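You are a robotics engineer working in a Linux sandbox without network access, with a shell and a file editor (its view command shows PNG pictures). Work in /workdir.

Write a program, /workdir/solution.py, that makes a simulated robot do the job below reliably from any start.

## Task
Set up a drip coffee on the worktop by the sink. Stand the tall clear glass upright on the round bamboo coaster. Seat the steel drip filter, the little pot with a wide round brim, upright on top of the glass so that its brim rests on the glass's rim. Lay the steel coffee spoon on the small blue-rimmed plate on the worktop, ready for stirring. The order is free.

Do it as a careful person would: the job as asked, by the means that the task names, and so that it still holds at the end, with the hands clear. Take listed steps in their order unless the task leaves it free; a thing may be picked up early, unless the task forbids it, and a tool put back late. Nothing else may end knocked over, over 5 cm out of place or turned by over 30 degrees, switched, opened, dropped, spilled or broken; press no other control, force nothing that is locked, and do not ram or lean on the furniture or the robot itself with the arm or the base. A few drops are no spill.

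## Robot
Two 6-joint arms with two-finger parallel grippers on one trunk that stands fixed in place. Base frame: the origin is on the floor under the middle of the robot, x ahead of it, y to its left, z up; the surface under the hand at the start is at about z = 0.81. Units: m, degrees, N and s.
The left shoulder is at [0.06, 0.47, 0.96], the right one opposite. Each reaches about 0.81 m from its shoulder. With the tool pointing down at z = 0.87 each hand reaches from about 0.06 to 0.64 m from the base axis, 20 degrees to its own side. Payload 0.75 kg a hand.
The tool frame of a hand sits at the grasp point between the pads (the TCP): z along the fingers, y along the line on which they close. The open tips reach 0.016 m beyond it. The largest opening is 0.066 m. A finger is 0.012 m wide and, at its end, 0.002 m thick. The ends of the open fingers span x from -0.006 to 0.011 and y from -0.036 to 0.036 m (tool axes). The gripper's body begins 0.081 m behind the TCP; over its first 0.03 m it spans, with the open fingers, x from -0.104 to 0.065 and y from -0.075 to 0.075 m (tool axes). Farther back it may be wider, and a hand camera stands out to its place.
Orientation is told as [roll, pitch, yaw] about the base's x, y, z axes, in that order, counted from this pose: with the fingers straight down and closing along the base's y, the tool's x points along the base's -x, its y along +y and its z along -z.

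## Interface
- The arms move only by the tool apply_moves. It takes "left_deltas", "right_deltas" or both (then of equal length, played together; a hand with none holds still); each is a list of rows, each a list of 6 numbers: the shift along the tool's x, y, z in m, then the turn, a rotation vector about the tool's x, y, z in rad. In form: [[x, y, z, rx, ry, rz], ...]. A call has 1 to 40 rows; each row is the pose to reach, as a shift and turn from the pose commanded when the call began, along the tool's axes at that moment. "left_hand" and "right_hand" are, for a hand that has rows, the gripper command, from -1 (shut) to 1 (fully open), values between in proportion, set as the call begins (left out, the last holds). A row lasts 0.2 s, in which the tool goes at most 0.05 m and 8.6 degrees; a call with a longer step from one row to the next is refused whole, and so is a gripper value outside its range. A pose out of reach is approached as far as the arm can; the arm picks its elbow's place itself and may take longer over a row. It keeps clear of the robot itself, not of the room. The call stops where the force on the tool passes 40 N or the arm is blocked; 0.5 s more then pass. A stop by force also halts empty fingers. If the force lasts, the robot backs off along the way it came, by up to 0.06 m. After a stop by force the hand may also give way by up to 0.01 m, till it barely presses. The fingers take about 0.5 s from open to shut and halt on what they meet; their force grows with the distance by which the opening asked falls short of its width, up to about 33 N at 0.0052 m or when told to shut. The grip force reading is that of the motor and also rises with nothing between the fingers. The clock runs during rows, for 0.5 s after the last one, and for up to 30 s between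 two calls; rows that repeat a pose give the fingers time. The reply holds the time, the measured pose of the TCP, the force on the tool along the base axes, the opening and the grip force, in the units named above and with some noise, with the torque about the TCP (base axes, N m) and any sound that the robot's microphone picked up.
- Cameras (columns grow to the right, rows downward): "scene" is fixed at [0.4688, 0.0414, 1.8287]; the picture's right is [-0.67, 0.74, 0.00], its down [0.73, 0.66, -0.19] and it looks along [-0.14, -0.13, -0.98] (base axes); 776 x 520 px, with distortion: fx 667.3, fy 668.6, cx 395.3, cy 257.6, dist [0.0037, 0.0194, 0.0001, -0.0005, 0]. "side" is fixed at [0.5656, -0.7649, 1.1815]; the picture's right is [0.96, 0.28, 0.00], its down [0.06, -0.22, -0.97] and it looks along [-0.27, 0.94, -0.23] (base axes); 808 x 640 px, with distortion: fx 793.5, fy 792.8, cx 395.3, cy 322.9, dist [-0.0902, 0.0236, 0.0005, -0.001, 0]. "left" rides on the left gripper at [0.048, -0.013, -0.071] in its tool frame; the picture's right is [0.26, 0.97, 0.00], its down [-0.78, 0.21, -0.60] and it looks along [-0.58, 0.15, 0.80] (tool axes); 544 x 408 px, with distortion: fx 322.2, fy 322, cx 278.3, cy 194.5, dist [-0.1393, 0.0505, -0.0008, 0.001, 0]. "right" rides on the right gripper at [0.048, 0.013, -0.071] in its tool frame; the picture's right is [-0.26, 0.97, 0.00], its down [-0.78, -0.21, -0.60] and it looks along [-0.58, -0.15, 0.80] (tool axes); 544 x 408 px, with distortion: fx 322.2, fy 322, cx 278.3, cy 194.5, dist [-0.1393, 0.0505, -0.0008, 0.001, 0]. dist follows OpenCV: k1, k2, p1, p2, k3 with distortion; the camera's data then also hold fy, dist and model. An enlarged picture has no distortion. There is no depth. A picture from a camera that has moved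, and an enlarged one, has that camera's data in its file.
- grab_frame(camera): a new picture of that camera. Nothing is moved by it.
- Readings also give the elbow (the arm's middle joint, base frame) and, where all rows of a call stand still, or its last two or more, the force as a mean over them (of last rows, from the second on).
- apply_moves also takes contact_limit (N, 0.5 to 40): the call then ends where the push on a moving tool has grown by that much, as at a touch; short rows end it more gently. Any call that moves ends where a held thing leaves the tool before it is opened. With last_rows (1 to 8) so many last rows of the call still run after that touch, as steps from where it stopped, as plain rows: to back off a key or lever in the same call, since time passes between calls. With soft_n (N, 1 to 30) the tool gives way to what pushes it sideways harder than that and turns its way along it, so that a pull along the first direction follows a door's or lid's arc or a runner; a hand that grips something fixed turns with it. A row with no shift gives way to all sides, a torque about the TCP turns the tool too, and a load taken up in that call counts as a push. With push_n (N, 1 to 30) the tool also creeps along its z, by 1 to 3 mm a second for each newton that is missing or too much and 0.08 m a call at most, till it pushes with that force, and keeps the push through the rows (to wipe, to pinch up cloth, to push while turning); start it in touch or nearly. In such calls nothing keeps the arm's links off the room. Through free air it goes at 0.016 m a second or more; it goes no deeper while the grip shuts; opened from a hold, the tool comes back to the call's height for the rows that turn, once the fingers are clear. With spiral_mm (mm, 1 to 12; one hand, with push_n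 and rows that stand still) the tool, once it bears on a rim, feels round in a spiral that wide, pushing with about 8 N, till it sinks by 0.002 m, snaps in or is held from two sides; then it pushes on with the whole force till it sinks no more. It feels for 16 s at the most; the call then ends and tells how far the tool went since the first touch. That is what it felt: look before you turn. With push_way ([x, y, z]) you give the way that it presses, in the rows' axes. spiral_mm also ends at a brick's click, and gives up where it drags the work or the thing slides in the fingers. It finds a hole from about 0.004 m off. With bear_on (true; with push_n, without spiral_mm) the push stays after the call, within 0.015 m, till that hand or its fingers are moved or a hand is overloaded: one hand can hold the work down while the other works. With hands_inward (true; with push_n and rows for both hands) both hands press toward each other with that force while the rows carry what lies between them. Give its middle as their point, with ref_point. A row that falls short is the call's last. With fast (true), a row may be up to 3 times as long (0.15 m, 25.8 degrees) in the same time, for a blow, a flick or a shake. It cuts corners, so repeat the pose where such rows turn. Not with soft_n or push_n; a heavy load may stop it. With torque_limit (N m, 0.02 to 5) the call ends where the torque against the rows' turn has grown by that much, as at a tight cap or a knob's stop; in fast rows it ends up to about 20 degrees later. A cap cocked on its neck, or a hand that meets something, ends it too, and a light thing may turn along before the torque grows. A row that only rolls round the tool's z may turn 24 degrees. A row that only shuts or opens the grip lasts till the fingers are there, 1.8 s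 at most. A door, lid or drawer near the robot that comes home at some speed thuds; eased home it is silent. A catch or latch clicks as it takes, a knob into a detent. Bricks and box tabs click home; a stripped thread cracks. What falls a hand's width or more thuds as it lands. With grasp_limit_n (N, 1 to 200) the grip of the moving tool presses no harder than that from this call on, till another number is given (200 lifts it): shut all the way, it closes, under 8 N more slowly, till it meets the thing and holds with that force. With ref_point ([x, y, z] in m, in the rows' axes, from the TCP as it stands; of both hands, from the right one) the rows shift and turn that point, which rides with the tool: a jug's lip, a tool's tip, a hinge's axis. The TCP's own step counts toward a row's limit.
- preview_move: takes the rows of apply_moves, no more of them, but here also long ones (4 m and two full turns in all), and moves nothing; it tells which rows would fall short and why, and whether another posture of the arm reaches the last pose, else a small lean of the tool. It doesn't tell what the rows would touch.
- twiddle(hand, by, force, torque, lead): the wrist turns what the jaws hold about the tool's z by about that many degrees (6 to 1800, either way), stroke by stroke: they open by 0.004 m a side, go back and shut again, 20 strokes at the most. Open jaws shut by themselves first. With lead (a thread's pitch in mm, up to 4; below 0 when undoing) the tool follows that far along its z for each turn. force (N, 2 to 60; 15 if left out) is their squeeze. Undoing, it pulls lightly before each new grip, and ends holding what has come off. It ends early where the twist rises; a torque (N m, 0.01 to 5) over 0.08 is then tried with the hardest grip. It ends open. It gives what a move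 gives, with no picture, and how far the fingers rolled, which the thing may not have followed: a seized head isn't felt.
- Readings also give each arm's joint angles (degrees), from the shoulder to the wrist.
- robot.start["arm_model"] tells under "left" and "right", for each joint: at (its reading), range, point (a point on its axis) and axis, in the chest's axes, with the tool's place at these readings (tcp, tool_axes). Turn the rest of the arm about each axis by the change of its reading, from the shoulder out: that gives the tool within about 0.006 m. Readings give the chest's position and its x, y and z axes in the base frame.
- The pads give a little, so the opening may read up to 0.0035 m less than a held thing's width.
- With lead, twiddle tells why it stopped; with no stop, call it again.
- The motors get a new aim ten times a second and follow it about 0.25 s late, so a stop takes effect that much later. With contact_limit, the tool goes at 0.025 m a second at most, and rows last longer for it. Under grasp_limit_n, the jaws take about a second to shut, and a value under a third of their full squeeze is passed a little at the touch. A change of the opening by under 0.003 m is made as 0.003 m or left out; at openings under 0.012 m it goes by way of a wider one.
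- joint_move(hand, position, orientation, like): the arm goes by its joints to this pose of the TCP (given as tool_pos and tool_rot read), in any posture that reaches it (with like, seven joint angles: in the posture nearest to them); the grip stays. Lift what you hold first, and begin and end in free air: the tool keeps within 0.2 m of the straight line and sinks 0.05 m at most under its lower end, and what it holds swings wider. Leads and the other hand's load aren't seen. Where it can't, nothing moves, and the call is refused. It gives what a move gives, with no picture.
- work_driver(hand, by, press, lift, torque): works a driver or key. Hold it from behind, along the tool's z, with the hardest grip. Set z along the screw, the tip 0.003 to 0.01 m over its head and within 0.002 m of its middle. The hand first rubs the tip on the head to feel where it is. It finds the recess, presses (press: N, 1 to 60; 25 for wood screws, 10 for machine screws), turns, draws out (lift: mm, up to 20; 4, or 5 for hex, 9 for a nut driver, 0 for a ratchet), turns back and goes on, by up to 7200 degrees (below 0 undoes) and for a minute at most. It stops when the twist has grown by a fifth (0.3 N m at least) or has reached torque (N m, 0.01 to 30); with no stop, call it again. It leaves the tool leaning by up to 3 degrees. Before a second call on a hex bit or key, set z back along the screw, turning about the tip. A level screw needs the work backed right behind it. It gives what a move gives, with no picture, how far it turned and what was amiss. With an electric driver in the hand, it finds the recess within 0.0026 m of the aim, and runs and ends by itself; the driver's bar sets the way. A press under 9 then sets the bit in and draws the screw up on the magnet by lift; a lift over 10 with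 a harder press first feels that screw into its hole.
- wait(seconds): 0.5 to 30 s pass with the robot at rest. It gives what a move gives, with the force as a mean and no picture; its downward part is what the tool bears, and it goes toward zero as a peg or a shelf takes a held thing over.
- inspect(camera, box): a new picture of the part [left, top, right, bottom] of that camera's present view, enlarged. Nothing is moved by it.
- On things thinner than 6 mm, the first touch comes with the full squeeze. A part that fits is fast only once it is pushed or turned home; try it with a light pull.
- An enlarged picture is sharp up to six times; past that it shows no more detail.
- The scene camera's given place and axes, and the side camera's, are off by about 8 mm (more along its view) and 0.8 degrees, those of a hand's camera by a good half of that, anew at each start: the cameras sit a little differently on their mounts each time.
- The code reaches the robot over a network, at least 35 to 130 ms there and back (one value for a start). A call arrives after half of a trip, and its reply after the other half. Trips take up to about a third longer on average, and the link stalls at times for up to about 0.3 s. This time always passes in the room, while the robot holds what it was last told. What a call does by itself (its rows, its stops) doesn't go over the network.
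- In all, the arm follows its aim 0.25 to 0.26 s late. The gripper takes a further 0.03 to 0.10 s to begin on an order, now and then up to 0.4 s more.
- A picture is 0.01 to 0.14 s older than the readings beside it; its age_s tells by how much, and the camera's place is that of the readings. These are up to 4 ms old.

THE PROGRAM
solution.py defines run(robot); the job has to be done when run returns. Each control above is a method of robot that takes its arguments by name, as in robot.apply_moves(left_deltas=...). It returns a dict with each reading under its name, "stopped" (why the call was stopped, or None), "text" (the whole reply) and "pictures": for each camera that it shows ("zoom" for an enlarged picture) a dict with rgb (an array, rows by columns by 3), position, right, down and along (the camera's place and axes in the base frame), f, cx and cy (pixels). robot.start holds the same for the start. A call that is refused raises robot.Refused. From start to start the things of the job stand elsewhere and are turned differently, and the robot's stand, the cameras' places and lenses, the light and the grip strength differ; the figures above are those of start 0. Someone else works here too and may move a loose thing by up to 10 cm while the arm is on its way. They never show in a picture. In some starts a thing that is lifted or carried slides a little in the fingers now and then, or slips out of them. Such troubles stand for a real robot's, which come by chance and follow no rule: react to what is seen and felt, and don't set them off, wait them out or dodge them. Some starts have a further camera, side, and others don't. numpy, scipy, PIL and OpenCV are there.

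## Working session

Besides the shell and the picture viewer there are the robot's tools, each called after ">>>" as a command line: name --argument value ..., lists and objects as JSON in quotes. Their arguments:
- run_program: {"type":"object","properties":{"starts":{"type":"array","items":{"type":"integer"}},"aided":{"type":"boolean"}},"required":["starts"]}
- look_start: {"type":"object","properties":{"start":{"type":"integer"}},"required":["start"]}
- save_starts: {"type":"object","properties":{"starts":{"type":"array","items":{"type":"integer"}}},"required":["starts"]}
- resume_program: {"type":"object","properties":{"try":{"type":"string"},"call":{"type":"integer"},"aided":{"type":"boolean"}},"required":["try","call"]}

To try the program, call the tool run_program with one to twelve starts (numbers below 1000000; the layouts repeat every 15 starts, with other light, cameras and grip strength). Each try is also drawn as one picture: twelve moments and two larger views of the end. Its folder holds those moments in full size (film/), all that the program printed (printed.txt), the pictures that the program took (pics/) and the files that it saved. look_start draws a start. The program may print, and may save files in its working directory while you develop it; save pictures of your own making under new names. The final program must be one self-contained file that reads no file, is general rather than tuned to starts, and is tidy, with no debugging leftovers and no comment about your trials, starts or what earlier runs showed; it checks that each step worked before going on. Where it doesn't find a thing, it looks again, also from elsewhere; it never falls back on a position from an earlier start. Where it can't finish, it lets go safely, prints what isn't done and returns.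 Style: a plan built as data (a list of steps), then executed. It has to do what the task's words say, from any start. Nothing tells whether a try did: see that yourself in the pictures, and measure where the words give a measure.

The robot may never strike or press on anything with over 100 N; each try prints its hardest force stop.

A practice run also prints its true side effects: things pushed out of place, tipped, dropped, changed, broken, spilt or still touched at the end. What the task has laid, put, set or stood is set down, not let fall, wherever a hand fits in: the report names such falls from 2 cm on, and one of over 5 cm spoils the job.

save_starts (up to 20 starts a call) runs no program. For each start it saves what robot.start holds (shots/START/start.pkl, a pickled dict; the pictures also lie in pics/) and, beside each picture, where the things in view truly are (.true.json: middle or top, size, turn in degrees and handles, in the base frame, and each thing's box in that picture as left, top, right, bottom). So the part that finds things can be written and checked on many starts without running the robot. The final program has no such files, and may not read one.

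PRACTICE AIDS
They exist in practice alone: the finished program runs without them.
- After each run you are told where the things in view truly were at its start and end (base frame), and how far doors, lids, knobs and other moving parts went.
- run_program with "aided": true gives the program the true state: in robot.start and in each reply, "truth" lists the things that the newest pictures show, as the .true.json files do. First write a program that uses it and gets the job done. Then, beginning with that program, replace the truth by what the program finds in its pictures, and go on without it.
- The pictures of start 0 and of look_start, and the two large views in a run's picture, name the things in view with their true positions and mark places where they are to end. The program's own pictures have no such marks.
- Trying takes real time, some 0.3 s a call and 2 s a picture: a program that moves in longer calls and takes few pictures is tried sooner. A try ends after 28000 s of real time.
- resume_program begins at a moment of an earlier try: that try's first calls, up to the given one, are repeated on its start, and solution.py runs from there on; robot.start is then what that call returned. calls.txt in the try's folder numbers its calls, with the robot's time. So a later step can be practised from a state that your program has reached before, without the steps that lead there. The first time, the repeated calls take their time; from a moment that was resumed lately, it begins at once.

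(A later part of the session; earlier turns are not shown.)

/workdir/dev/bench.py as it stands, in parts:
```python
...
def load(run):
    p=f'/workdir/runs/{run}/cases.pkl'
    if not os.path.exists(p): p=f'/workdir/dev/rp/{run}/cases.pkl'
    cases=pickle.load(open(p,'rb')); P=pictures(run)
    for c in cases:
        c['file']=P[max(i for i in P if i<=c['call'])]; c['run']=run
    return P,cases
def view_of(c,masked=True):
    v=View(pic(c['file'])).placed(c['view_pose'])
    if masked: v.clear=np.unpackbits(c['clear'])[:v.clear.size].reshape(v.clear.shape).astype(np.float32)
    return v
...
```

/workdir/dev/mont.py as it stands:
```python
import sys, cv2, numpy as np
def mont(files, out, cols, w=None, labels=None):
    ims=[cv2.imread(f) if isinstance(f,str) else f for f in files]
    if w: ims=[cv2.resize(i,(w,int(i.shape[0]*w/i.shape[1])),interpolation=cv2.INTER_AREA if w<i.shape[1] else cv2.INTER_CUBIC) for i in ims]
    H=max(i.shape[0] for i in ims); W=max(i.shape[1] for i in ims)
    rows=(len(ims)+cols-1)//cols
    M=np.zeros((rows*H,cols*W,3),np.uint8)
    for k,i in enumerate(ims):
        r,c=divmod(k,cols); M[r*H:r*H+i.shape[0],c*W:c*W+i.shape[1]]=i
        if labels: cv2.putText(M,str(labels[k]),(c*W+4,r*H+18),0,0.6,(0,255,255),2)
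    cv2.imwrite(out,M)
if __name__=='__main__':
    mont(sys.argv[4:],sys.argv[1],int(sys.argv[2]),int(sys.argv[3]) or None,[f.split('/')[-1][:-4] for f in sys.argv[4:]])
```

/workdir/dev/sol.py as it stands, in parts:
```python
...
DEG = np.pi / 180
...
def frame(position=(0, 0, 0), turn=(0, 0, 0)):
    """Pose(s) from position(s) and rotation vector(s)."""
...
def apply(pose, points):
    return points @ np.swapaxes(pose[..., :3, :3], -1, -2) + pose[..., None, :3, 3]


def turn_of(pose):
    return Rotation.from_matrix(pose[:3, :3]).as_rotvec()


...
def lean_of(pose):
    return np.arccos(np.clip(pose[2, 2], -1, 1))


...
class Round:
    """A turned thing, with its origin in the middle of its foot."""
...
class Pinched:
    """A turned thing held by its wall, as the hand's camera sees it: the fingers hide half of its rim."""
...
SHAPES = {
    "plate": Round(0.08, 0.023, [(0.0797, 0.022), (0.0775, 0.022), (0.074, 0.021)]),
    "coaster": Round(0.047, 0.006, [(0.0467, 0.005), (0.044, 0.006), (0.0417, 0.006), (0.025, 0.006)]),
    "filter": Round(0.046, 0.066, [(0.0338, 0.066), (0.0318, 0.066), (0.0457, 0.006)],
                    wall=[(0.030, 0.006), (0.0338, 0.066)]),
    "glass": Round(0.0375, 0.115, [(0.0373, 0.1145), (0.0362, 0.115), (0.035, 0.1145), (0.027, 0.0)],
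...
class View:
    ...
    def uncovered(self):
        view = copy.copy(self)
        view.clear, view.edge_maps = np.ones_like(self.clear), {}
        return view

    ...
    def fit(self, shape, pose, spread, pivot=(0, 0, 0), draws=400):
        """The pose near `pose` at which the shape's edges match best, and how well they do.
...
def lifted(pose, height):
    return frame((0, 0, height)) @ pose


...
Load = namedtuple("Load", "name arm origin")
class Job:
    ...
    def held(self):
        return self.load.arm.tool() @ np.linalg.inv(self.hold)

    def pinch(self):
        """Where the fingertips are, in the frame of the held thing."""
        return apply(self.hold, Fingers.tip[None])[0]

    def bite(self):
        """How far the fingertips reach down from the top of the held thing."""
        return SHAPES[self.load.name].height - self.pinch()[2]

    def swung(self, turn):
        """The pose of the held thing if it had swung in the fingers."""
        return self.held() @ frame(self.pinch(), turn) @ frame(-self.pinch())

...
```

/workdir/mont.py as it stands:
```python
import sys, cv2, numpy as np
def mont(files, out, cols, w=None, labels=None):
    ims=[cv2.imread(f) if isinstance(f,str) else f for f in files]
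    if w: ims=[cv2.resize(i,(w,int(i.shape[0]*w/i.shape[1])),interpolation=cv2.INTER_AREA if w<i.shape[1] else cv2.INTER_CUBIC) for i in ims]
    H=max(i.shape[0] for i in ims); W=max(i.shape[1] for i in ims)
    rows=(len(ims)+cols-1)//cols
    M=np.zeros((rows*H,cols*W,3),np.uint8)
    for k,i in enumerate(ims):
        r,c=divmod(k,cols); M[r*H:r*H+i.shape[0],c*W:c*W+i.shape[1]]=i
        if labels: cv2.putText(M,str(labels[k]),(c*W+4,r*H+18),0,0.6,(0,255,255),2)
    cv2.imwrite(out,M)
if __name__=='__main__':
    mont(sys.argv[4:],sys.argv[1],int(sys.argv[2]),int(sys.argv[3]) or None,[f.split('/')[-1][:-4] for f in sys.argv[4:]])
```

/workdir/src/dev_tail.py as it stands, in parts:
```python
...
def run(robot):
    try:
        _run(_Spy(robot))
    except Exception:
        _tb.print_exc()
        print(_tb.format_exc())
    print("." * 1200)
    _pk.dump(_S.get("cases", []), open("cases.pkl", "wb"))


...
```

>>> run_program --starts '[6076,57,4835,7317,58]' --aided true

```text
start 6076: the program ran to its end; ended at 302 s after 151 calls; force stops 0; side effects: none; picture: runs/019_start6076/film.png
truly, at the start (base frame, m): tall glass middle [0.59, -0.158, 0.868], turned -54.0 degrees; bamboo coaster middle [0.31, -0.094, 0.813], turned -38.0 degrees; drip coffee filter middle [0.337, 0.073, 0.843], turned -130.0 degrees; coffee spoon middle [0.478, 0.217, 0.815], turned -2.0 degrees; small plate middle [0.531, 0.08, 0.821], turned 48.0 degrees; muddy lime middle [0.42, -0.151, 0.829], turned -90.0 degrees; sink tap spout middle [0.692, -0.862, 1.154], turned to 0.0 degrees (shut 0.0, open 60.0); muddy lime middle [0.37, -0.211, 0.828], turned -90.0 degrees
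truly, at the end (base frame, m): tall glass middle [0.313, -0.089, 0.874], turned -70.0 degrees; bamboo coaster middle [0.31, -0.094, 0.813], turned -38.0 degrees; drip coffee filter middle [0.315, -0.091, 0.96], turned -140.0 degrees; coffee spoon middle [0.528, 0.075, 0.834], turned -28.0 degrees; small plate middle [0.531, 0.08, 0.821], turned 48.0 degrees; dish brush middle [0.4, 0.5, 0.83], turned -90.0 degrees; muddy lime middle [0.37, -0.211, 0.828], turned -90.0 degrees
truly, parts that move: sink tap spout turns from 0 (shut) to 60 (open) degrees: 0 at the start, 0 to 0 on the way, 0 at the end; soap pump slides from 0 (shut) to 14 (open) mm: -0 at the start, -0 to -0 on the way, -0 at the end; top window-side drawer slides from 0 (shut) to 360 (open) mm: -0 at the start, -0 to -0 on the way, -0 at the end; tomato ketchup bottle flip lid turns from 0 (shut) to 150 (open) degrees: -0 at the start, -0 to -0 on the way, -0 at the end
 -73.5 873.5] lean [0. 0.] v=0.4976 | -true [20.2 16.5 -0.5] tilt 0 | sh [21.4 18.1  5.1] tw [-1.4 -0.4  0.8]
[138 276.8s] watch held  filter  [333.6 -71.3 974.1] lean [-0.2  0. ] v=0.4667 | -true [18.6 19.7  2.1] tilt 0
[139 276.8s] held        filter  [333.9 -74.  971.9] lean [-0.1 -0. ] v=[ 0.5327  0.005  -0.0001 -0.0767 -0.0587 -0.    ] | -true [18.9 17.  -0.1] tilt 0 | sh [11.6 25.   4.2] tw [ 4.1  0.2 -2.8]
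[141 280.5s] watch held  filter  [330.7 -72.  971.7] lean [ 0.  -0.2] v=0.4651 | -true [17.7 20.   2.7] tilt 0
[142 280.5s] held        filter  [331.8 -75.7 969.5] lean [ 0.1 -0.2] v=[ 0.5455  0.005  -0.     -0.0333 -0.0171  0.    ] | -true [18.8 17.3  0.5] tilt 0 | sh [11.4 24.6  4.6] tw [ 4.   0.2 -2.8]
[143 284.6s] down        filter  [332.4 -75.1 961.2] lean [-0.3 -0.3] v=0.001 | -true [19.4 16.9  1.2] tilt 0
PLACED down fi [ 0 -2 87] t0
[144 285.8s] down        filter  [333.3 -73.2 960.9] lean [-0.6 -0.8] v=0.004 | -true [19.3 16.8  0.9] tilt 1
[150 301.1s] still       filter  [332.3 -74.5 960. ] lean [-0.2 -0.8] v=0.6967 | -true [17.3 16.5 -0. ] tilt 0
PLACED still fi [ 2 -2 86] t0
[151 301.1s] still       spoon   [546.8  92.2 835. ] lean [0. 0.] v=0.4861 | -true [18.8 17.2  1. ] tilt 4
glass on the coaster: done
spoon on the plate: done
filter on the glass: done
................................................................................................................................................................................................................................................................................................................................................................................................................................................................................................................................................................................................................................................................................................................................................................................................................................................................................................................................................................................................................................................................................................................................................................................................................................................

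start 57: the program ran to its end; ended at 261 s after 135 calls; force stops 0; side effects: none; picture: runs/019_start57/film.png
truly, at the start (base frame, m): tall glass middle [0.537, -0.031, 0.868], turned -116.0 degrees; bamboo coaster middle [0.297, -0.045, 0.813], turned 94.0 degrees; drip coffee filter middle [0.331, 0.111, 0.843], turned -100.0 degrees; coffee spoon middle [0.307, 0.31, 0.815], turned 120.0 degrees; small plate middle [0.553, 0.166, 0.821], turned 102.0 degrees; bag of lemons middle [0.744, -0.648, 1.236], turned -90.0 degrees; dish brush middle [0.4, 0.45, 0.83], turned -90.0 degrees; soap pump middle [0.756, -0.56, 0.965], slid to -0.0 (shut 0.0, open 0.014); sink tap spout middle [0.692, -0.912, 1.154], turned to 0.0 degrees (shut 0.0, open 60.0); rice bowl middle [0.44, -0.572, 0.656], turned -90.0 degrees; bag of chayote middle [0.745, -0.47, 1.234], turned -90.0 degrees; small plate middle [0.46, -0.73, 0.639], turned -90.0 degrees
truly, at the end (base frame, m): tall glass middle [0.299, -0.049, 0.874], turned -112.0 degrees; bamboo coaster middle [0.297, -0.045, 0.813], turned 94.0 degrees; drip coffee filter middle [0.299, -0.042, 0.96], turned -131.0 degrees; coffee spoon middle [0.55, 0.161, 0.834], turned 138.0 degrees; small plate middle [0.553, 0.166, 0.821], turned 102.0 degrees; dish brush middle [0.4, 0.45, 0.83], turned -90.0 degrees
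truly, parts that move: soap pump slides from 0 (shut) to 14 (open) mm: -0 at the start, -0 to -0 on the way, -0 at the end; sink tap spout turns from 0 (shut) to 60 (open) degrees: 0 at the start, 0 to 0 on the way, 0 at the end; top window-side drawer slides from 0 (shut) to 360 (open) mm: -0 at the start, -0 to -0 on the way, -0 at the end; basin cupboard right door turns from 0 (shut) to 100 (open) degrees: 0 at the start, 0 to 0 on the way, 0 at the end; tomato ketchup bottle flip lid turns from 0 (shut) to 150 (open) degrees: -0 at the start, -0 to -0 on the way, -0 at the end
.4868 | -true [22.9 -8.6 -0.5] tilt 0 | sh [ 21.9 -14.    9.1] tw [2.2 0.7 0.5]
[122 233.2s] watch held  filter  [322.1 -60.6 977.5] lean [-0.3  0.6] v=0.5202 | -true [ 24.1 -17.6   5.5] tilt 0
[123 233.2s] held        filter  [322.2 -57.4 973. ] lean [-0.3 -0.1] v=[ 0.5049  0.0042 -0.0001  0.0988  0.0452  0.    ] | -true [ 24.2 -14.4   1. ] tilt 0 | sh [ 16.4 -26.4   5.6] tw [-3.4 -1.5  3. ]
[125 236.9s] watch held  filter  [321.4 -58.6 971.4] lean [-0.4  0.5] v=0.511 | -true [ 23.4 -17.6   5.4] tilt 0
[126 236.9s] held        filter  [321.6 -55.3 967.5] lean [-0.4  0.1] v=[ 0.4912  0.0042  0.0001  0.0736 -0.0567 -0.    ] | -true [ 23.6 -14.3   0.5] tilt 0 | sh [ 16.5 -26.3   5.7] tw [-3.4 -1.6  3. ]
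[127 241.2s] down        filter  [322.  -56.5 961.5] lean [-0.4  0.2] v=0.001 | -true [ 24.  -14.5   1.5] tilt 0
PLACED down fi [-1  6 86] t0
[128 242.4s] down        filter  [322.8 -57.4 961.6] lean [-0.5  0.5] v=0.004 | -true [ 24.8 -14.4   0.6] tilt 1
[134 259.6s] still       filter  [320.4 -54.8 960. ] lean [-1.   0.5] v=0.599 | -true [ 21.4 -12.8  -0. ] tilt 0
PLACED still fi [ 0  7 86] t0
[135 259.6s] still       spoon   [576.5 148.5 835. ] lean [-0. -0.] v=0.5407 | -true [ 26.5 -12.5   1. ] tilt 5
glass on the coaster: done
spoon on the plate: done
filter on the glass: done
................................................................................................................................................................................................................................................................................................................................................................................................................................................................................................................................................................................................................................................................................................................................................................................................................................................................................................................................................................................................................................................................................................................................................................................................................................................

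start 4835: the program ran to its end; ended at 267 s after 132 calls; force stops 0; side effects: none; picture: runs/019_start4835/film.png
truly, at the start (base frame, m): tall glass middle [0.56, -0.09, 0.868], turned 39.0 degrees; bamboo coaster middle [0.356, -0.105, 0.813], turned -171.0 degrees; drip coffee filter middle [0.398, 0.07, 0.843], turned -104.0 degrees; coffee spoon middle [0.473, 0.252, 0.815], turned 37.0 degrees; small plate middle [0.604, 0.055, 0.821], turned 1.0 degrees; muddy lime middle [0.47, -0.159, 0.829], turned -90.0 degrees; sink tap spout middle [0.742, -0.862, 1.154], turned to 0.0 degrees (shut 0.0, open 60.0); muddy lime middle [0.42, -0.219, 0.828], turned -90.0 degrees
truly, at the end (base frame, m): tall glass middle [0.359, -0.097, 0.874], turned 40.0 degrees; bamboo coaster middle [0.356, -0.105, 0.813], turned -171.0 degrees; drip coffee filter middle [0.359, -0.1, 0.96], turned -130.0 degrees; coffee spoon middle [0.6, 0.054, 0.834], turned -40.0 degrees; small plate middle [0.604, 0.055, 0.821], turned 1.0 degrees; dish brush middle [0.45, 0.5, 0.83], turned -90.0 degrees; muddy lime middle [0.42, -0.219, 0.828], turned -90.0 degrees
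truly, parts that move: sink tap spout turns from 0 (shut) to 60 (open) degrees: 0 at the start, 0 to 0 on the way, 0 at the end; top window-side drawer slides from 0 (shut) to 360 (open) mm: -0 at the start, -0 to -0 on the way, -0 at the end
.0689  0.    ] | -true [11.   4.9 -1.1] tilt 1 | sh [8.8 9.2 0.4] tw [-0.1 -1.9  1.3]
[117 237.8s] confirm     glass   [371.2 -95.5 873.5] lean [0. 0.] v=0.4724 | -true [12.2  1.5 -0.5] tilt 0 | sh [10.8 -2.6  5. ] tw [-1.5 -1.9  2.3]
[120 242.2s] watch held  filter  [373.9 -96.  974.6] lean [-0.7 -0.2] v=0.4758 | -true [11.9  5.  -0.4] tilt 1
[121 242.2s] held        filter  [372.5 -95.9 974.3] lean [-0.5 -0.2] v=[ 0.4735  0.0046  0.0002 -0.1304 -0.2372  0.    ] | -true [10.5  4.1 -0.7] tilt 1 | sh [8.6 9.4 0.5] tw [-0.1 -1.8  1.4]
[123 245.8s] watch held  filter  [371.4 -95.1 967.5] lean [-0.1 -0.1] v=0.483 | -true [12.4  4.9  0.5] tilt 0
[124 245.8s] held        filter  [370.  -95.2 966. ] lean [0.5 0.1] v=[ 0.473   0.0046 -0.0004  0.2908  0.3189 -0.    ] | -true [11.   4.8 -1. ] tilt 0 | sh [8.6 9.3 0.3] tw [-0.1 -1.8  1.4]
[125 250.1s] down        filter  [370.  -95.3 959.9] lean [ 0.2 -0.2] v=0.001 | -true [11.   4.7 -1.1] tilt 1
PLACED down fi [ 0 -3 87] t1
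[131 266.2s] still       filter  [370.3 -95.8 960. ] lean [0.  0.1] v=0.7372 | -true [11.3  4.2 -0. ] tilt 0
PLACED still fi [ 0 -3 86] t0
[132 266.2s] still       spoon   [607.6  60.9 835. ] lean [0. 0.] v=0.642 | -true [7.6 6.9 1. ] tilt 3
glass on the coaster: done
spoon on the plate: done
filter on the glass: done
................................................................................................................................................................................................................................................................................................................................................................................................................................................................................................................................................................................................................................................................................................................................................................................................................................................................................................................................................................................................................................................................................................................................................................................................................................................

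start 7317: the program ran to its end; ended at 250 s after 128 calls; force stops 0; side effects: none; picture: runs/019_start7317/film.png
truly, at the start (base frame, m): tall glass middle [0.537, -0.031, 0.868], turned -116.0 degrees; bamboo coaster middle [0.297, -0.045, 0.813], turned 94.0 degrees; drip coffee filter middle [0.331, 0.111, 0.843], turned -100.0 degrees; coffee spoon middle [0.307, 0.31, 0.815], turned 120.0 degrees; small plate middle [0.553, 0.166, 0.821], turned 102.0 degrees; dish brush middle [0.4, 0.45, 0.83], turned -90.0 degrees; opened fish sauce bottle cap middle [0.72, 0.26, 1.004], turned -90.0 degrees; mung bean jar lid middle [0.71, 0.38, 0.915], turned -90.0 degrees; tomato ketchup bottle flip lid middle [0.73, 0.485, 1.01], turned to -0.0 degrees (shut 0.0, open 150.0); opened fish sauce bottle middle [0.72, 0.26, 0.91], turned -90.0 degrees; mung bean jar middle [0.71, 0.38, 0.865], turned -90.0 degrees; tomato ketchup bottle middle [0.73, 0.485, 0.908], turned -90.0 degrees; bag of lemons middle [0.744, -0.648, 1.236], turned -90.0 degrees; flask cup middle [0.73, 0.59, 1.042], turned -90.0 degrees; soap pump middle [0.756, -0.56, 0.965], slid to -0.0 (shut 0.0, open 0.014); sink tap spout middle [0.692, -0.912, 1.154], turned to 0.0 degrees (shut 0.0, open 60.0)
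truly, at the end (base frame, m): tall glass middle [0.296, -0.048, 0.874], turned -121.0 degrees; bamboo coaster middle [0.297, -0.045, 0.813], turned 94.0 degrees; drip coffee filter middle [0.295, -0.044, 0.96], turned -131.0 degrees; coffee spoon middle [0.547, 0.164, 0.835], turned 118.0 degrees; small plate middle [0.553, 0.166, 0.821], turned 102.0 degrees; dish brush middle [0.4, 0.45, 0.83], turned -90.0 degrees; wiping cloth middle [0.49, 0.751, 0.816], its own corners [[0.371, 0.786, 0.813], [0.372, 0.782, 0.82], [0.589, 0.818, 0.819], [0.588, 0.823, 0.813]], 53% lying open; flask cup middle [0.73, 0.59, 1.042], turned -90.0 degrees
truly, parts that move: tomato ketchup bottle flip lid turns from 0 (shut) to 150 (open) degrees: -0 at the start, -0 to -0 on the way, -0 at the end; soap pump slides from 0 (shut) to 14 (open) mm: -0 at the start, -0 to -0 on the way, -0 at the end; sink tap spout turns from 0 (shut) to 60 (open) degrees: 0 at the start, 0 to 0 on the way, 0 at the end; top window-side drawer slides from 0 (shut) to 360 (open) mm: -0 at the start, -0 to -0 on the way, -0 at the end; basin cupboard right door turns from 0 (shut) to 100 (open) degrees: 0 at the start, 0 to 0 on the way, 0 at the end
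6  -0.5467  0.    ] | -true [9.2 5.  0.4] tilt 1 | sh [ 1.1 -6.2  5.4] tw [-3.8 -1.4  3.2]
[113 219.8s] confirm     glass   [302.3 -40.4 873.5] lean [0. 0.] v=0.46 | -true [ 7.3  7.6 -0.5] tilt 0 | sh [5.1 5.5 3.9] tw [2.3 0.4 0.1]
[115 223.3s] watch held  filter  [299.9 -42.2 974.1] lean [-0.2 -0.1] v=0.5517 | -true [6.9 3.8 2.1] tilt 0
[116 223.3s] held        filter  [301.7 -40.5 971.7] lean [ 0.1 -0. ] v=[ 0.4217  0.0046 -0.0003 -0.209   0.1443 -0.    ] | -true [ 8.7  5.5 -0.3] tilt 0 | sh [ 0.8 -6.7  5.1] tw [-3.8 -1.4  3.1]
[119 227.4s] watch held  filter  [300.7 -41.1 969.7] lean [0.1 0. ] v=0.5562 | -true [6.7 3.9 1.7] tilt 0
[120 227.4s] held        filter  [302.1 -39.9 968.1] lean [-0.   0.2] v=[ 0.4235  0.0046  0.0003  0.1954 -0.1625  0.    ] | -true [8.1 5.1 0.1] tilt 0 | sh [ 0.8 -6.6  5.2] tw [-3.8 -1.5  3.2]
[121 231.0s] down        filter  [303.5 -40.  960.6] lean [-0.2  0.5] v=0.001 | -true [8.5 5.  0.6] tilt 0
PLACED down fi [ 0  3 87] t0
[127 248.5s] still       filter  [300.9 -39.7 960. ] lean [-0.5 -0. ] v=0.7714 | -true [ 5.9  4.3 -0. ] tilt 0
PLACED still fi [-1  4 86] t0
[128 248.5s] still       spoon   [554.9 167.1 835. ] lean [-0. -0.] v=0.4897 | -true [ 7.9  3.1 -0. ] tilt 2
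glass on the coaster: done
spoon on the plate: done
filter on the glass: done
................................................................................................................................................................................................................................................................................................................................................................................................................................................................................................................................................................................................................................................................................................................................................................................................................................................................................................................................................................................................................................................................................................................................................................................................................................................

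start 58: the program ran to its end; ended at 252 s after 129 calls; force stops 0; side effects: none; picture: runs/019_start58/film.png
truly, at the start (base frame, m): tall glass middle [0.578, -0.036, 0.868], turned -42.0 degrees; bamboo coaster middle [0.35, 0.061, 0.813], turned 118.0 degrees; drip coffee filter middle [0.3, 0.202, 0.843], turned 30.0 degrees; coffee spoon middle [0.41, 0.318, 0.815], turned 168.0 degrees; small plate middle [0.556, 0.18, 0.821], turned -97.0 degrees; dish brush middle [0.4, 0.5, 0.83], turned -90.0 degrees; opened fish sauce bottle cap middle [0.72, 0.31, 1.004], turned -90.0 degrees; bag of lemons middle [0.744, -0.598, 1.236], turned -90.0 degrees; sink tap spout middle [0.692, -0.862, 1.154], turned to 0.0 degrees (shut 0.0, open 60.0); opened fish sauce bottle middle [0.72, 0.31, 0.91], turned -90.0 degrees; soap pump middle [0.756, -0.51, 0.965], slid to -0.0 (shut 0.0, open 0.014); mung bean jar lid middle [0.71, 0.43, 0.915], turned -90.0 degrees; muddy lime middle [0.42, -0.044, 0.829], turned -90.0 degrees; small plate middle [0.46, -0.68, 0.639], turned -90.0 degrees; rice bowl middle [0.44, -0.522, 0.656], turned -90.0 degrees; mung bean jar middle [0.71, 0.43, 0.865], turned -90.0 degrees
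truly, at the end (base frame, m): tall glass middle [0.348, 0.048, 0.874], turned -44.0 degrees; bamboo coaster middle [0.35, 0.061, 0.813], turned 118.0 degrees; drip coffee filter middle [0.346, 0.05, 0.96], turned -29.0 degrees; coffee spoon middle [0.555, 0.176, 0.834], turned 153.0 degrees; small plate middle [0.556, 0.179, 0.821], turned -97.0 degrees; dish brush middle [0.4, 0.5, 0.83], turned -90.0 degrees
truly, parts that move: sink tap spout turns from 0 (shut) to 60 (open) degrees: 0 at the start, 0 to 0 on the way, 0 at the end; soap pump slides from 0 (shut) to 14 (open) mm: -0 at the start, -0 to -0 on the way, -0 at the end; tomato ketchup bottle flip lid turns from 0 (shut) to 150 (open) degrees: -0 at the start, -0 to -0 on the way, -0 at the end; top window-side drawer slides from 0 (shut) to 360 (open) mm: -0 at the start, -0 to -0 on the way, -0 at the end
 -true [14.8 11.   0. ] tilt 0 | sh [18.  13.8 -1.5] tw [ 2.8 -1.9 -0.3]
[114 222.4s] confirm     glass   [360.8  61.1 873.5] lean [0. 0.] v=0.4363 | -true [12.8 13.1 -0.5] tilt 0 | sh [12.4 12.2  0.4] tw [ 0.6  0.1 -1. ]
[116 226.1s] watch held  filter  [359.6  61.7 973.5] lean [-0.2  0.1] v=0.5642 | -true [14.6 11.7  0.5] tilt 0
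[117 226.1s] held        filter  [360.1  61.7 972.2] lean [0.1 0.3] v=[ 0.521   0.0022 -0.0001 -0.028  -0.0695 -0.    ] | -true [15.1 10.7  0.2] tilt 0 | sh [17.9 13.8 -1.5] tw [ 2.9 -1.9 -0.4]
[120 230.4s] watch held  filter  [360.4  60.5 967.2] lean [-0.2  0.2] v=0.5815 | -true [14.4 11.5  0.2] tilt 0
[121 230.4s] held        filter  [360.9  60.2 966.2] lean [0.1 0.4] v=[ 0.5088  0.0022 -0.0001  0.012   0.0281  0.    ] | -true [14.9 11.2  0.2] tilt 0 | sh [17.8 13.9 -1.4] tw [ 2.8 -1.8 -0.5]
[122 234.4s] down        filter  [360.6  61.5 960. ] lean [-0.1 -0. ] v=0.001 | -true [14.6 11.5  0. ] tilt 0
PLACED down fi [-2  2 87] t0
[128 250.8s] still       filter  [358.2  60.  960. ] lean [-0.8 -0.9] v=0.5903 | -true [12.2 10.  -0. ] tilt 0
PLACED still fi [-2  2 86] t0
[129 250.8s] still       spoon   [569.4 187.3 835. ] lean [-0. -0.] v=0.5828 | -true [14.4 11.3  1. ] tilt 9
glass on the coaster: done
spoon on the plate: done
filter on the glass: done
................................................................................................................................................................................................................................................................................................................................................................................................................................................................................................................................................................................................................................................................................................................................................................................................................................................................................................................................................................................................................................................................................................................................................................................................................................................
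```

```bash
cd /workdir; sed -i 's/print("." \* 1200)/print("." * 2500)/' src/dev_tail.py; python3 dev/summ.py 019 | cut -c1-200; for s in 58 4835; do grep -v "search\|found\|route" runs/019_start$s/printed.txt | cut -c1-200 | sed 's/  */ /g' | sed -n '3,24p'; echo; done
```

```text
== 019_start57 calls 135 260.7 s  |  done  done  done
        ?? no lock at call 114 leeway 0.6 took 1.0
     gl [ 2 -3 61] t0 | sp [-3 -5 13] t5 | fi [ 0  7 86] t0
== 019_start58 calls 129 251.9 s  |  done  done  done
     slides ['gl@44:13']
     gl [ -2 -13  61] t0 | sp [-1 -3 13] t9 | fi [-2  2 86] t0
== 019_start4835 calls 132 267.4 s  |  done  done  done
     gl [ 3  8 61] t0 | sp [-4 -1 13] t3 | fi [ 0 -3 86] t0
== 019_start6076 calls 151 302.2 s  |  done  done  done
        >> MOVED glass call 25 apply_moves [0.59, -0.158, 0.868] -> [0.52, -0.173, 0.868] tilt 0 last seen at call 24
     [ 26 62.3s] pick sees glass [ 606.4 -143.3 867.5] lean [0. 0.] v=0.0146 | -true [86.4 29.7 -0.5] tilt 0 
     Setback: the glass is not where it was seen
     slides ['fi@127:-5']
     gl [ 3  4 61] t0 | sp [-3 -5 13] t4 | fi [ 2 -2 86] t0
== 019_start7317 calls 128 249.6 s  |  done  done  done
        ?? no lock at call 107 leeway 0.6 took 1.1
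     slides ['gl@40:4']
     gl [-2 -3 61] t0 | sp [-6 -2 14] t2 | fi [-1  4 86] t0
conf-co 0.69(57) 0.69(6076) | pick-gl 0.01(6076) 0.32(58) | held-gl 0.23(58) 0.27(7317) | watc-gl 0.34(6076) 0.35(4835) | stil-gl 0.39(4835) 0.45(57) | conf-pl 0.74(57) 0.78(6076) | pick-sp 0.74(4835)
[ 17 32.8s] grasp right glass [589.1 -25.1 867.5] lean [0. 0.] v=[60. 60. 40.21 0.035 0.051 0.105] | -true [11.1 10.9 -0.5] tilt 0
[ 20 47.2s] confirm coaster [364.9 71.3 813. ] lean [0. 0.] v=0.7665 | -true [14.9 10.3 0. ] tilt 0 | sh [17.1 13.1 -1.8] tw [ 3. 0.7 -0.6]
[ 22 54.8s] overhead glass [589.1 -25.1 867.5] lean [0. 0.] v=0 | -true [11.1 10.9 -0.5] tilt 0 | sh [13. 10.7 1.1] tw [ 1.1 0.3 -1. ]
[ 24 57.4s] pick sees glass [591.5 -24.4 867.5] lean [0. 0.] v=0.3845 | -true [13.5 11.6 -0.5] tilt 0 | sh [13.8 11.1 0.7] tw [ 1. 0.3 -1.1]
[ 26 60.3s] pick sees glass [592. -23.7 867.5] lean [0. 0.] v=0.3234 | -true [14. 12.3 -0.5] tilt 0 | sh [14.3 10.9 1.2] tw [ 1.1 0.4 -1.1]
[ 27 64.3s] at grasp glass [592.3 -22.9 868. ] lean [-0.2 0.3] v=0.0011 | -true [14.3 13.1 0. ] tilt 0
[ 28 66.1s] shut glass [591.3 -21.5 867.7] lean [ 0. -0.1] v=0.006 | -true [15.3 13.5 -1.3] tilt 3
[ 30 67.5s] held glass [590. -27.9 871.9] lean [3.4 3.7] v=[ 0.3884 0.006 -0.0033 0.4687 3.8431 0. ] | -true [15. 12.1 -5.1] tilt 2 | sh [14.4 11.1 1.1] tw [ 1. 0.3 -1.1]
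[ 31 67.5s] confirm coaster [365. 71.9 813. ] lean [0. 0.] v=0.7511 | -true [15. 10.9 0. ] tilt 0 | sh [17.1 13.1 -1.8] tw [ 3. 0.7 -0.6]
[ 33 72.6s] held glass [509.3 25.9 885.3] lean [ 0. -0.6] v=[ 0.3642 0.006 -0.0001 -0.1873 -0.503 0. ] | -true [18.3 16.9 -4.7] tilt 6 | sh [14.8 11.6 1.5] tw [ 1.1 0.6 -1.1]
[ 35 78.5s] held glass [367.4 79.1 900.9] lean [ 1.1 -1.6] v=[ 0.3752 0.006 -0.001 0.8942 -0.6748 0. ] | -true [22.4 23.1 -6.1] tilt 5 | sh [15.1 12.5 1.5] tw [ 1.1 0.9 -0.8]
[ 36 78.5s] confirm coaster [365.2 71.8 813. ] lean [0. 0.] v=0.7544 | -true [15.2 10.8 0. ] tilt 0 | sh [17.1 13.1 -1.8] tw [ 3. 0.7 -0.6]
[ 39 83.1s] watch held glass [357.5 66.2 895.6] lean [-5.6 -0.1] v=0.4765 | -true [16.5 17.2 3.6] tilt 6
[ 40 83.1s] held glass [369.1 73.6 887.8] lean [-5.5 -0.5] v=[ 0.2872 0.006 0.0038 -4.6076 -3.1887 0.0159] | -true [29.1 25.6 -3.2] tilt 6 | sh [15.2 13.3 1. ] tw [ 1.1 0.9 -0.8]
[ 43 89.9s] watch held glass [364.5 68.2 881.6] lean [ 0.2 -0.3] v=0.4174 | -true [17.5 19.2 4.6] tilt 0
[ 44 89.9s] held glass [376. 76.9 885.5] lean [ 0.1 -0.3] v=[ 0.2309 0.006 0.0131 0.4027 -0.5056 -0.0003] | -true [28. 26.9 8.5] tilt 0 | sh [14.9 13.1 1.1] tw [ 1.1 0.9 -0.9]
[ 49 99.3s] down glass [375.2 76. 882. ] lean [-0.3 -1.2] v=0.001 | -true [28.2 28. 8. ] tilt 1
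PLACED down gl [ -3 -13 61] t1
[ 55 118.5s] still glass [359.9 58.9 873.5] lean [0. 0.] v=0.5278 | -true [11.9 10.9 -0.5] tilt 0
PLACED still gl [ -2 -13 61] t0
[ 58 118.5s] grasp left spoon [426.1 329.4 815. ] lean [0. 0.] v=[168.287 150. 15. -0. 0.276 0.086] | -true [16.1 11.4 0. ] tilt 0
[ 61 130.2s] confirm plate [570.4 190.2 821.5] lean [0. 0.] v=0.8258 | -true [14.4 10.2 0.5] tilt 0 | sh [12.7 12.2 -0.6] tw [ 1. 0.3 -1. ]

[ 17 35.2s] grasp right glass [568.9 -84.5 867.5] lean [0. 0.] v=[60. 60. 30.305 0.035 0.068 0.214] | -true [ 8.9 5.5 -0.5] tilt 0
[ 20 49.2s] confirm coaster [ 367.9 -102. 813. ] lean [0. 0.] v=0.785 | -true [11.9 3. 0. ] tilt 0 | sh [ 8.8 3.2 -0.9] tw [ 1.5 -1.7 1.4]
[ 22 56.6s] overhead glass [568.9 -84.5 867.5] lean [0. 0.] v=0 | -true [ 8.9 5.5 -0.5] tilt 0 | sh [ 9.9 10.3 -0.1] tw [-0.8 -1.7 0.7]
[ 24 59.2s] pick sees glass [570.3 -83.9 867.5] lean [0. 0.] v=0.472 | -true [10.3 6.1 -0.5] tilt 0 | sh [ 9.7 9.7 -0.2] tw [-0.8 -1.7 1. ]
[ 26 62.2s] pick sees glass [570.5 -84.3 867.5] lean [0. 0.] v=0.4512 | -true [10.5 5.7 -0.5] tilt 0 | sh [ 9.7 10. -0.2] tw [-0.7 -1.7 1.2]
[ 27 66.1s] at grasp glass [571.2 -84.8 868. ] lean [-0.2 -0.1] v=0.0009 | -true [11.2 5.2 -0. ] tilt 0
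[ 28 68.0s] shut glass [572.6 -83.7 868.4] lean [-0.5 -0.4] v=0.0056 | -true [12.6 7.3 -1.6] tilt 4
[ 30 69.4s] held glass [568.9 -86.1 876.3] lean [-2.8 2.2] v=[ 0.3509 0.0056 0.0008 -3.9503 0.0651 0. ] | -true [11.9 5.9 -1.7] tilt 4 | sh [ 9.1 10.6 -0.2] tw [-0.7 -1.6 1.2]
[ 31 69.4s] confirm coaster [ 367.7 -101.9 813. ] lean [0. 0.] v=0.7677 | -true [11.7 3.1 0. ] tilt 0 | sh [ 8.8 3.2 -0.9] tw [ 1.5 -1.7 1.4]
[ 33 74.4s] held glass [505.1 -64.4 888.7] lean [-3.2 -0.1] v=[ 0.4172 0.0056 0.0011 -2.2702 -1.3177 -0. ] | -true [15.1 4.6 0.7] tilt 2 | sh [8.2 9.9 0.3] tw [-0.7 -1.6 1.2]
[ 35 80.1s] held glass [ 369.3 -102.6 901.6] lean [-0. -1.8] v=[ 0.407 0.005 -0.0001 0.4069 -0.8793 0. ] | -true [13.3 3.4 -0.4] tilt 3 | sh [9.4 8.6 0. ] tw [-0.3 -1.4 1.4]
[ 36 80.1s] confirm coaster [ 367.3 -101.1 813. ] lean [0. 0.] v=0.7257 | -true [11.3 3.9 0. ] tilt 0 | sh [ 8.8 3.2 -0.9] tw [ 1.5 -1.7 1.4]
[ 38 83.9s] watch held glass [364.3 -99.2 887.8] lean [ 0.5 -0.2] v=0.3656 | -true [10.3 6.8 2.8] tilt 1
[ 39 83.9s] held glass [ 367.3 -102.4 884.1] lean [ 0.2 -0. ] v=[ 0.413 0.005 -0.0002 0.1931 0.1037 0.0003] | -true [13.3 3.6 -0.9] tilt 1 | sh [ 8.9 8.2 -0. ] tw [-0.1 -1.6 1.6]
[ 41 89.0s] watch held glass [ 367.6 -109.6 880.5] lean [0.3 1.3] v=0.3456 | -true [11.6 -3.6 -1.5] tilt 1
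[ 42 89.0s] held glass [ 371.5 -101.8 879.5] lean [0.6 1. ] v=[ 0.3534 0.005 -0.0016 -0.0473 1.0198 -0.0044] | -true [14.5 4.2 -2.5] tilt 1 | sh [ 9.2 8.5 -0.4] tw [-0.1 -1.7 1.6]
[ 45 96.6s] down glass [371.6 -95.8 871.8] lean [-0.1 -0.3] v=0.001 | -true [14.6 4.2 -2.2] tilt 2
PLACED down gl [ 1 5 61] t2
[ 46 97.9s] down glass [371.9 -95. 871.7] lean [-0.1 -0.5] v=0.004 | -true [14.9 4. -3.3] tilt 2
[ 52 114.6s] still glass [367.8 -97.3 873.5] lean [0. 0.] v=0.3866 | -true [ 8.8 -0.3 -0.5] tilt 0
PLACED still gl [ 3 8 61] t0
[ 55 114.6s] grasp left spoon [479.2 256.9 815. ] lean [ 0. -0.] v=[ 37.435 -40. 35. 0. 0.176 0.048] | -true [ 6.2 4.9 -0. ] tilt 0
```

```bash
cd /workdir/runs/019_start58/dbg; ls | head -20 | tr '\n' ' '; python3 /workdir/dev/mont.py /workdir/v/a.png 3 544 026*.jpg 030*.jpg 035*.jpg 040*.jpg 043*.jpg 044*.jpg
```

```text
020_confirm_coaster.jpg 024_picksees_glass.jpg 026_picksees_glass.jpg 030_held_glass.jpg 031_confirm_coaster.jpg 033_held_glass.jpg 035_held_glass.jpg 036_confirm_coaster.jpg 039_watchheld_glass.jpg 040_held_glass.jpg 043_watchheld_glass.jpg 044_held_glass.jpg 055_still_glass.jpg 061_confirm_plate.jpg 065_picksees_spoon.jpg 067_picksees_spoon.jpg 072_held_spoon.jpg 073_confirm_plate.jpg 075_held_spoon.jpg 077_held_spoon.jpg 
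```

View /workdir/v/a.png

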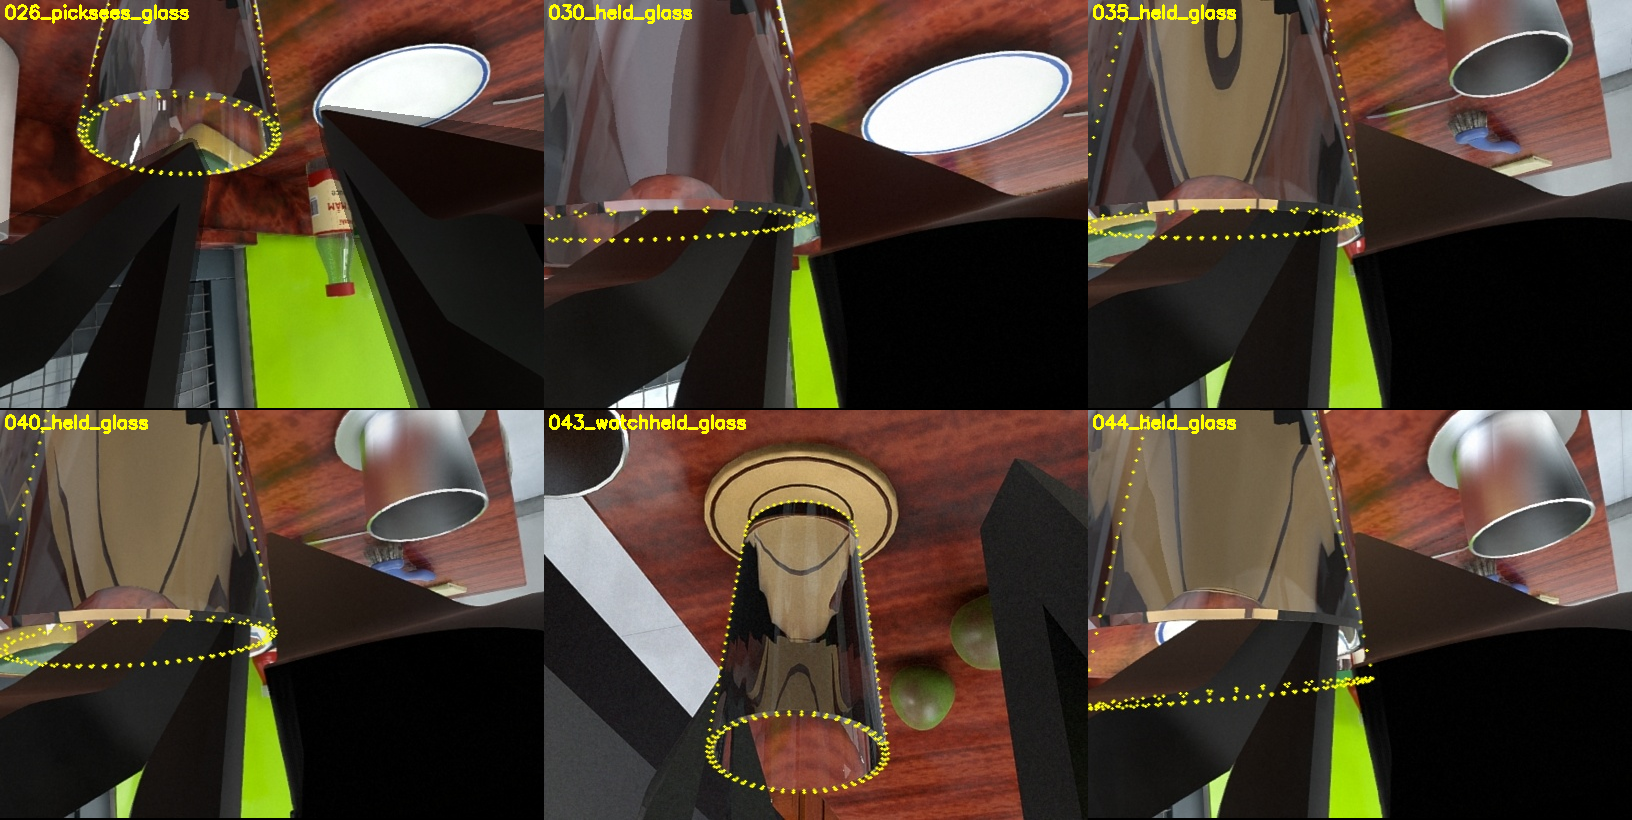

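```bash
cd /workdir/dev; cat > b_inhand.py <<'E'
from bench import *
import glob
def offset(cases):
    o=[c['pose'][:3,3]-c['truth']['centre'] for c in cases if c['what']=='confirm' and c['name']=='coaster' and c['truth']]
    o=np.median(o,axis=0); o[2]=0; return o
if __name__=='__main__':
  for run in sys.argv[1:]:
    P,cases=load(run); o=offset(cases); print(run,o*1000)
    for c in cases:
        if c['name']=='glass' and c['what']=='held' and c['truth']:
            T=c['tool']; Ti=np.linalg.inv(T)
            mid=c['pose'][:3,3]+c['pose'][:3,2]*0.0575
            print(c['call'],'tool',T[:3,3]*1000,'tilt',round(180-lean_of(T)/DEG,1),'true in tool',apply(Ti,(c['truth']['centre']+o)[None])[0]*1000,'est',apply(Ti,mid[None])[0]*1000,'est up',Ti[:3,:3]@c['pose'][:3,2]*100,'true tilt',c['truth']['tilt'],c['truth']['centre'])
E
python3 b_inhand.py 019_start58 019_start4835; python3 - <<'E'
import pickle
C=pickle.load(open('/workdir/runs/019_start58/cases.pkl','rb'))
print([c['truth'] for c in C if c['what']=='held'][2])
E
```

```text
019_start58 [15.  10.8  0. ]
30 tool [560.   -8.2 923.6] tilt 39.1 true in tool [ 33.2 -33.2  36.1] est [ 35.5 -32.3  40.7] est up [-69.   -8.6 -71.8] true tilt 2 [0.575, -0.04, 0.877]
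33 tool [473.3  37.5 936.8] tilt 44.0 true in tool [ 33.6 -33.4  36.4] est [ 31.8 -32.9  44.6] est up [-68.4  -8.3 -72.5] true tilt 6 [0.491, 0.009, 0.89]
35 tool [328.8  85.2 953.7] tilt 43.6 true in tool [ 33.9 -32.9  35.5] est [ 27.7 -32.8  49.8] est up [-67.5  -9.9 -73.2] true tilt 5 [0.345, 0.056, 0.907]
40 tool [324.   79.4 936.2] tilt 42.9 true in tool [ 34.7 -32.6  34.2] est [ 22.5 -37.   50.4] est up [-63.6  -1.9 -77.2] true tilt 6 [0.34, 0.048, 0.891]
44 tool [335.8  81.7 924.9] tilt 39.2 true in tool [ 34.2 -33.   34.9] est [ 12.9 -36.4  41.2] est up [-62.9  -2.6 -77.7] true tilt 0 [0.348, 0.05, 0.877]
019_start4835 [11.7  3.1  0. ]
30 tool [540.  -65.4 915. ] tilt 29.8 true in tool [ 24.6 -33.8  31.5] est [ 23.2 -32.5  34.1] est up [-50.1  -1.  -86.5] true tilt 4 [0.557, -0.092, 0.878]
33 tool [474.3 -44.9 928.3] tilt 30.5 true in tool [ 24.3 -33.5  33.1] est [ 21.4 -35.8  34. ] est up [-48.1   3.  -87.6] true tilt 2 [0.49, -0.069, 0.888]
35 tool [341.5 -84.6 943.1] tilt 29.5 true in tool [ 22.  -33.4  33.3] est [ 21.3 -34.7  34.2] est up [-46.7   2.3 -88.4] true tilt 3 [0.356, -0.106, 0.902]
39 tool [339.5 -83.3 925.2] tilt 27.9 true in tool [ 22.  -33.3  33. ] est [ 21.4 -34.6  34.4] est up [-46.9   2.  -88.3] true tilt 1 [0.354, -0.106, 0.885]
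42 tool [343.1 -82.9 922.2] tilt 27.9 true in tool [ 22.4 -33.   32.9] est [ 21.4 -35.   36.1] est up [-48.5   2.  -87.5] true tilt 1 [0.357, -0.106, 0.882]
{'name': 'tall glass', 'centre': [0.345, 0.056, 0.907], 'size': [0.074, 0.075, 0.115], 'yaw': -44.0, 'tilt': 5, 'foot_top_z': [0.845, 0.969]}
```

```bash
cd /workdir/dev; cat > b_seq.py <<'E'
from b_inhand import *
import sol,time
class Arm0:
    opening=0.005
    def __init__(s): pass
    def tool(s): return s.T
    def look(s,g): return s.view
def sequences(run,name):
    P,cases=load(run); o=offset(cases); seq=[]; seen=None
    for c in cases:
        if c['what']=='pick sees':
            if seq: yield seq,o
            seq=[]
        elif c['name']==name and c['what']=='watch held': seen=c['pose'] if c['value']>Job.SEEN[name] else None
        elif c['name']==name and c['what']=='held': seq.append((c,seen)); seen=None
    if seq: yield seq,o
def play(seq,o,name,fn):
    job=Job.__new__(Job); arm=Arm0(); job.grain=None
    c=seq[0][0]; job.load=Load(name,arm,None); job.hold=np.linalg.inv(c['held'])@c['tool']; arm.T=c['tool']
    job.first_bite=job.bite(); job.first_pinch=job.pinch(); job.first_hold=job.hold; out=[]
    for c,seen in seq:
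        arm.T,arm.view=c['tool'],view_of(c); fn(job,seen)
        p=job.held(); t=c['truth']
        if t: out.append((c['call'],seen is not None,*((p[:3,3]+p[:3,2]*SHAPES[name].height/2-o-t['centre'])*1000),lean_of(p)/DEG-t['tilt'],180-lean_of(c['tool'])/DEG))
    return out
def make(recentre=0,spread0=(0.003,0.001,0.003,0.04,0.06,0),shape=None,reorient=0):
    def f(self,seen):
        name,arm,_=self.load
        view,guess=arm.look(self.grain),self.held()
        view,spread,fits=view.uncovered(),list(spread0),[]
        slides=[0,*(self.bite()-np.arange(0.005,self.first_bite+0.003,0.007))] if seen is None else [0]
        if recentre:
            self.hold=frame(recentre*(self.first_pinch-self.pinch())*[1,0,0])@self.hold; guess=self.held()
        if reorient:
            d=turn_of(self.first_hold@np.linalg.inv(self.hold))
            self.hold=frame(self.pinch(),reorient*d)@frame(-self.pinch())@self.hold; guess=self.held()
        if seen is not None and name=="glass":
            guess,spread[3:5]=self.swung(np.cross([0,0,1],seen[:3,2]@guess[:3,:3])),[0.005,0.005]
        if seen is not None and abs(seen[2,3]-guess[2,3])>0.007:
            guess=lifted(guess,seen[2,3]-guess[2,3])
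        for slide in slides:
            pose,score=view.fit(Pinched(shape or SHAPES[name]),guess@frame((0,0,-slide)),spread,self.pinch()+[0,0,slide],draws=600)
            fits.append((pose,score-0.02*(slide!=0)))
        pose,score=max(fits,key=lambda fit:fit[1])
        self.hold=np.linalg.inv(pose if score>self.SEEN[name] else guess)@arm.tool()
    return f
G=SHAPES['glass']
bead=Round(G.radius,G.height,[(0.0373,0.1131),(0.0362,0.115),(0.035,0.1145),(0.027,0.0)],G.wall)
V={'now':make(),'none':lambda s,seen:None,'rec':make(1),'rec_t':make(1,(0.0015,0.001,0.003,0.04,0.06,0)),'rec_tt':make(1,(0.0008,0.001,0.003,0.04,0.06,0)),'bead':make(1,(0.0015,0.001,0.003,0.04,0.06,0),bead)}
if __name__=='__main__':
    name=sys.argv[1]; R={}
    for pat in sys.argv[3:]:
      for d in sorted(glob.glob(f'/workdir/runs/{pat}*')):
        run=os.path.basename(d)
        for i,(seq,o) in enumerate(sequences(run,name)):
            R[run,i]={k:play(seq,o,name,f) for k,f in V.items()}
    pickle.dump(R,open(f'/tmp/seq{sys.argv[2]}.pkl','wb'))
E
cat > s_seq.py <<'E'
import pickle,sys,numpy as np
np.set_printoptions(suppress=True,precision=1,linewidth=200)
R={}
for a in sys.argv[1:]: R.update(pickle.load(open(f'/tmp/seq{a}.pkl','rb')))
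for k in next(iter(R.values())):
    A=np.array([r for v in R.values() for r in v[k]],float); h=np.hypot(A[:,2],A[:,3])
    L=[(np.hypot(*v[k][-1][2:4]),key[0][4:]) for key,v in R.items() if v[k] and v[k][-1][1]]
    print(f'{k:8s}',len(A),'xy',np.percentile(h,[50,90,100]),'z',np.percentile(abs(A[:,4]),[50,90,100]),'lean',np.percentile(abs(A[:,5]),[50,90,100]),'last xy',np.percentile([l[0] for l in L],[50,90]),[f'{a:.0f}:{b[5:]}' for a,b in sorted(L)[-4:]])
E
export OMP_NUM_THREADS=1; (time python3 b_seq.py glass a 014 019) & python3 b_seq.py glass b 015 013_start4 013_start30; wait; python3 s_seq.py a b
```

```text
now      185 xy [ 2.6  6.9 20.7] z [ 1.3  3.7 12.7] lean [ 0.4  1.7 12.2] last xy [2.8 5.8] ['6:51', '12:7317', '17:58', '21:58']
none     185 xy [ 3.1  6.1 11.8] z [ 1.8  4.5 24.4] lean [ 1.5  5.7 11.9] last xy [2.9 5.6] ['6:62', '6:58', '6:49', '12:57']
rec      185 xy [2.6 5.5 9.7] z [1.2 3.  7.3] lean [ 0.4  1.7 11.8] last xy [2.6 4.9] ['5:7317', '6:61', '6:51', '9:58']
rec_t    185 xy [2.6 5.4 8.7] z [1.1 2.6 7.2] lean [ 0.4  1.6 12.1] last xy [2.6 4.9] ['5:47', '5:7317', '5:58', '8:58']
rec_tt   185 xy [2.8 5.5 8.9] z [1.1 3.  8.1] lean [ 0.5  1.8 12.1] last xy [2.7 4.9] ['5:47', '5:58', '5:58', '6:59']
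bead     185 xy [2.5 5.3 8. ] z [1.4 3.5 6.6] lean [0.5 1.8 5.9] last xy [2.6 5.2] ['5:51', '6:59', '7:58', '7:58']
real	8m37.804s
user	6m54.284s
sys	1m27.815s
```

```bash
cd /workdir/dev; sed -i "s/^if __name__=='__main__':\$/if __name__=='__main__':\n    if sys.argv[1]=='filter': V={k:V[k] for k in ('now','rec','rec_t')}/" b_seq.py; export OMP_NUM_THREADS=1; python3 b_seq.py filter c 014 019 & python3 b_seq.py filter d 015 013_start39; wait; python3 s_seq.py c d
```

```text
now      165 xy [1.8 2.9 3.6] z [0.6 1.4 3. ] lean [0.3 0.7 1.6] last xy [1.6 2.4] ['2:61', '3:51', '3:68', '3:55']
rec      165 xy [1.8 2.8 3.6] z [0.6 1.4 3. ] lean [0.3 0.7 1.5] last xy [1.6 2.4] ['2:61', '3:51', '3:68', '3:55']
rec_t    165 xy [1.8 2.9 3.6] z [0.7 1.8 4. ] lean [ 0.3  0.8 11.5] last xy [1.7 2.4] ['2:61', '3:51', '3:68', '3:55']
```

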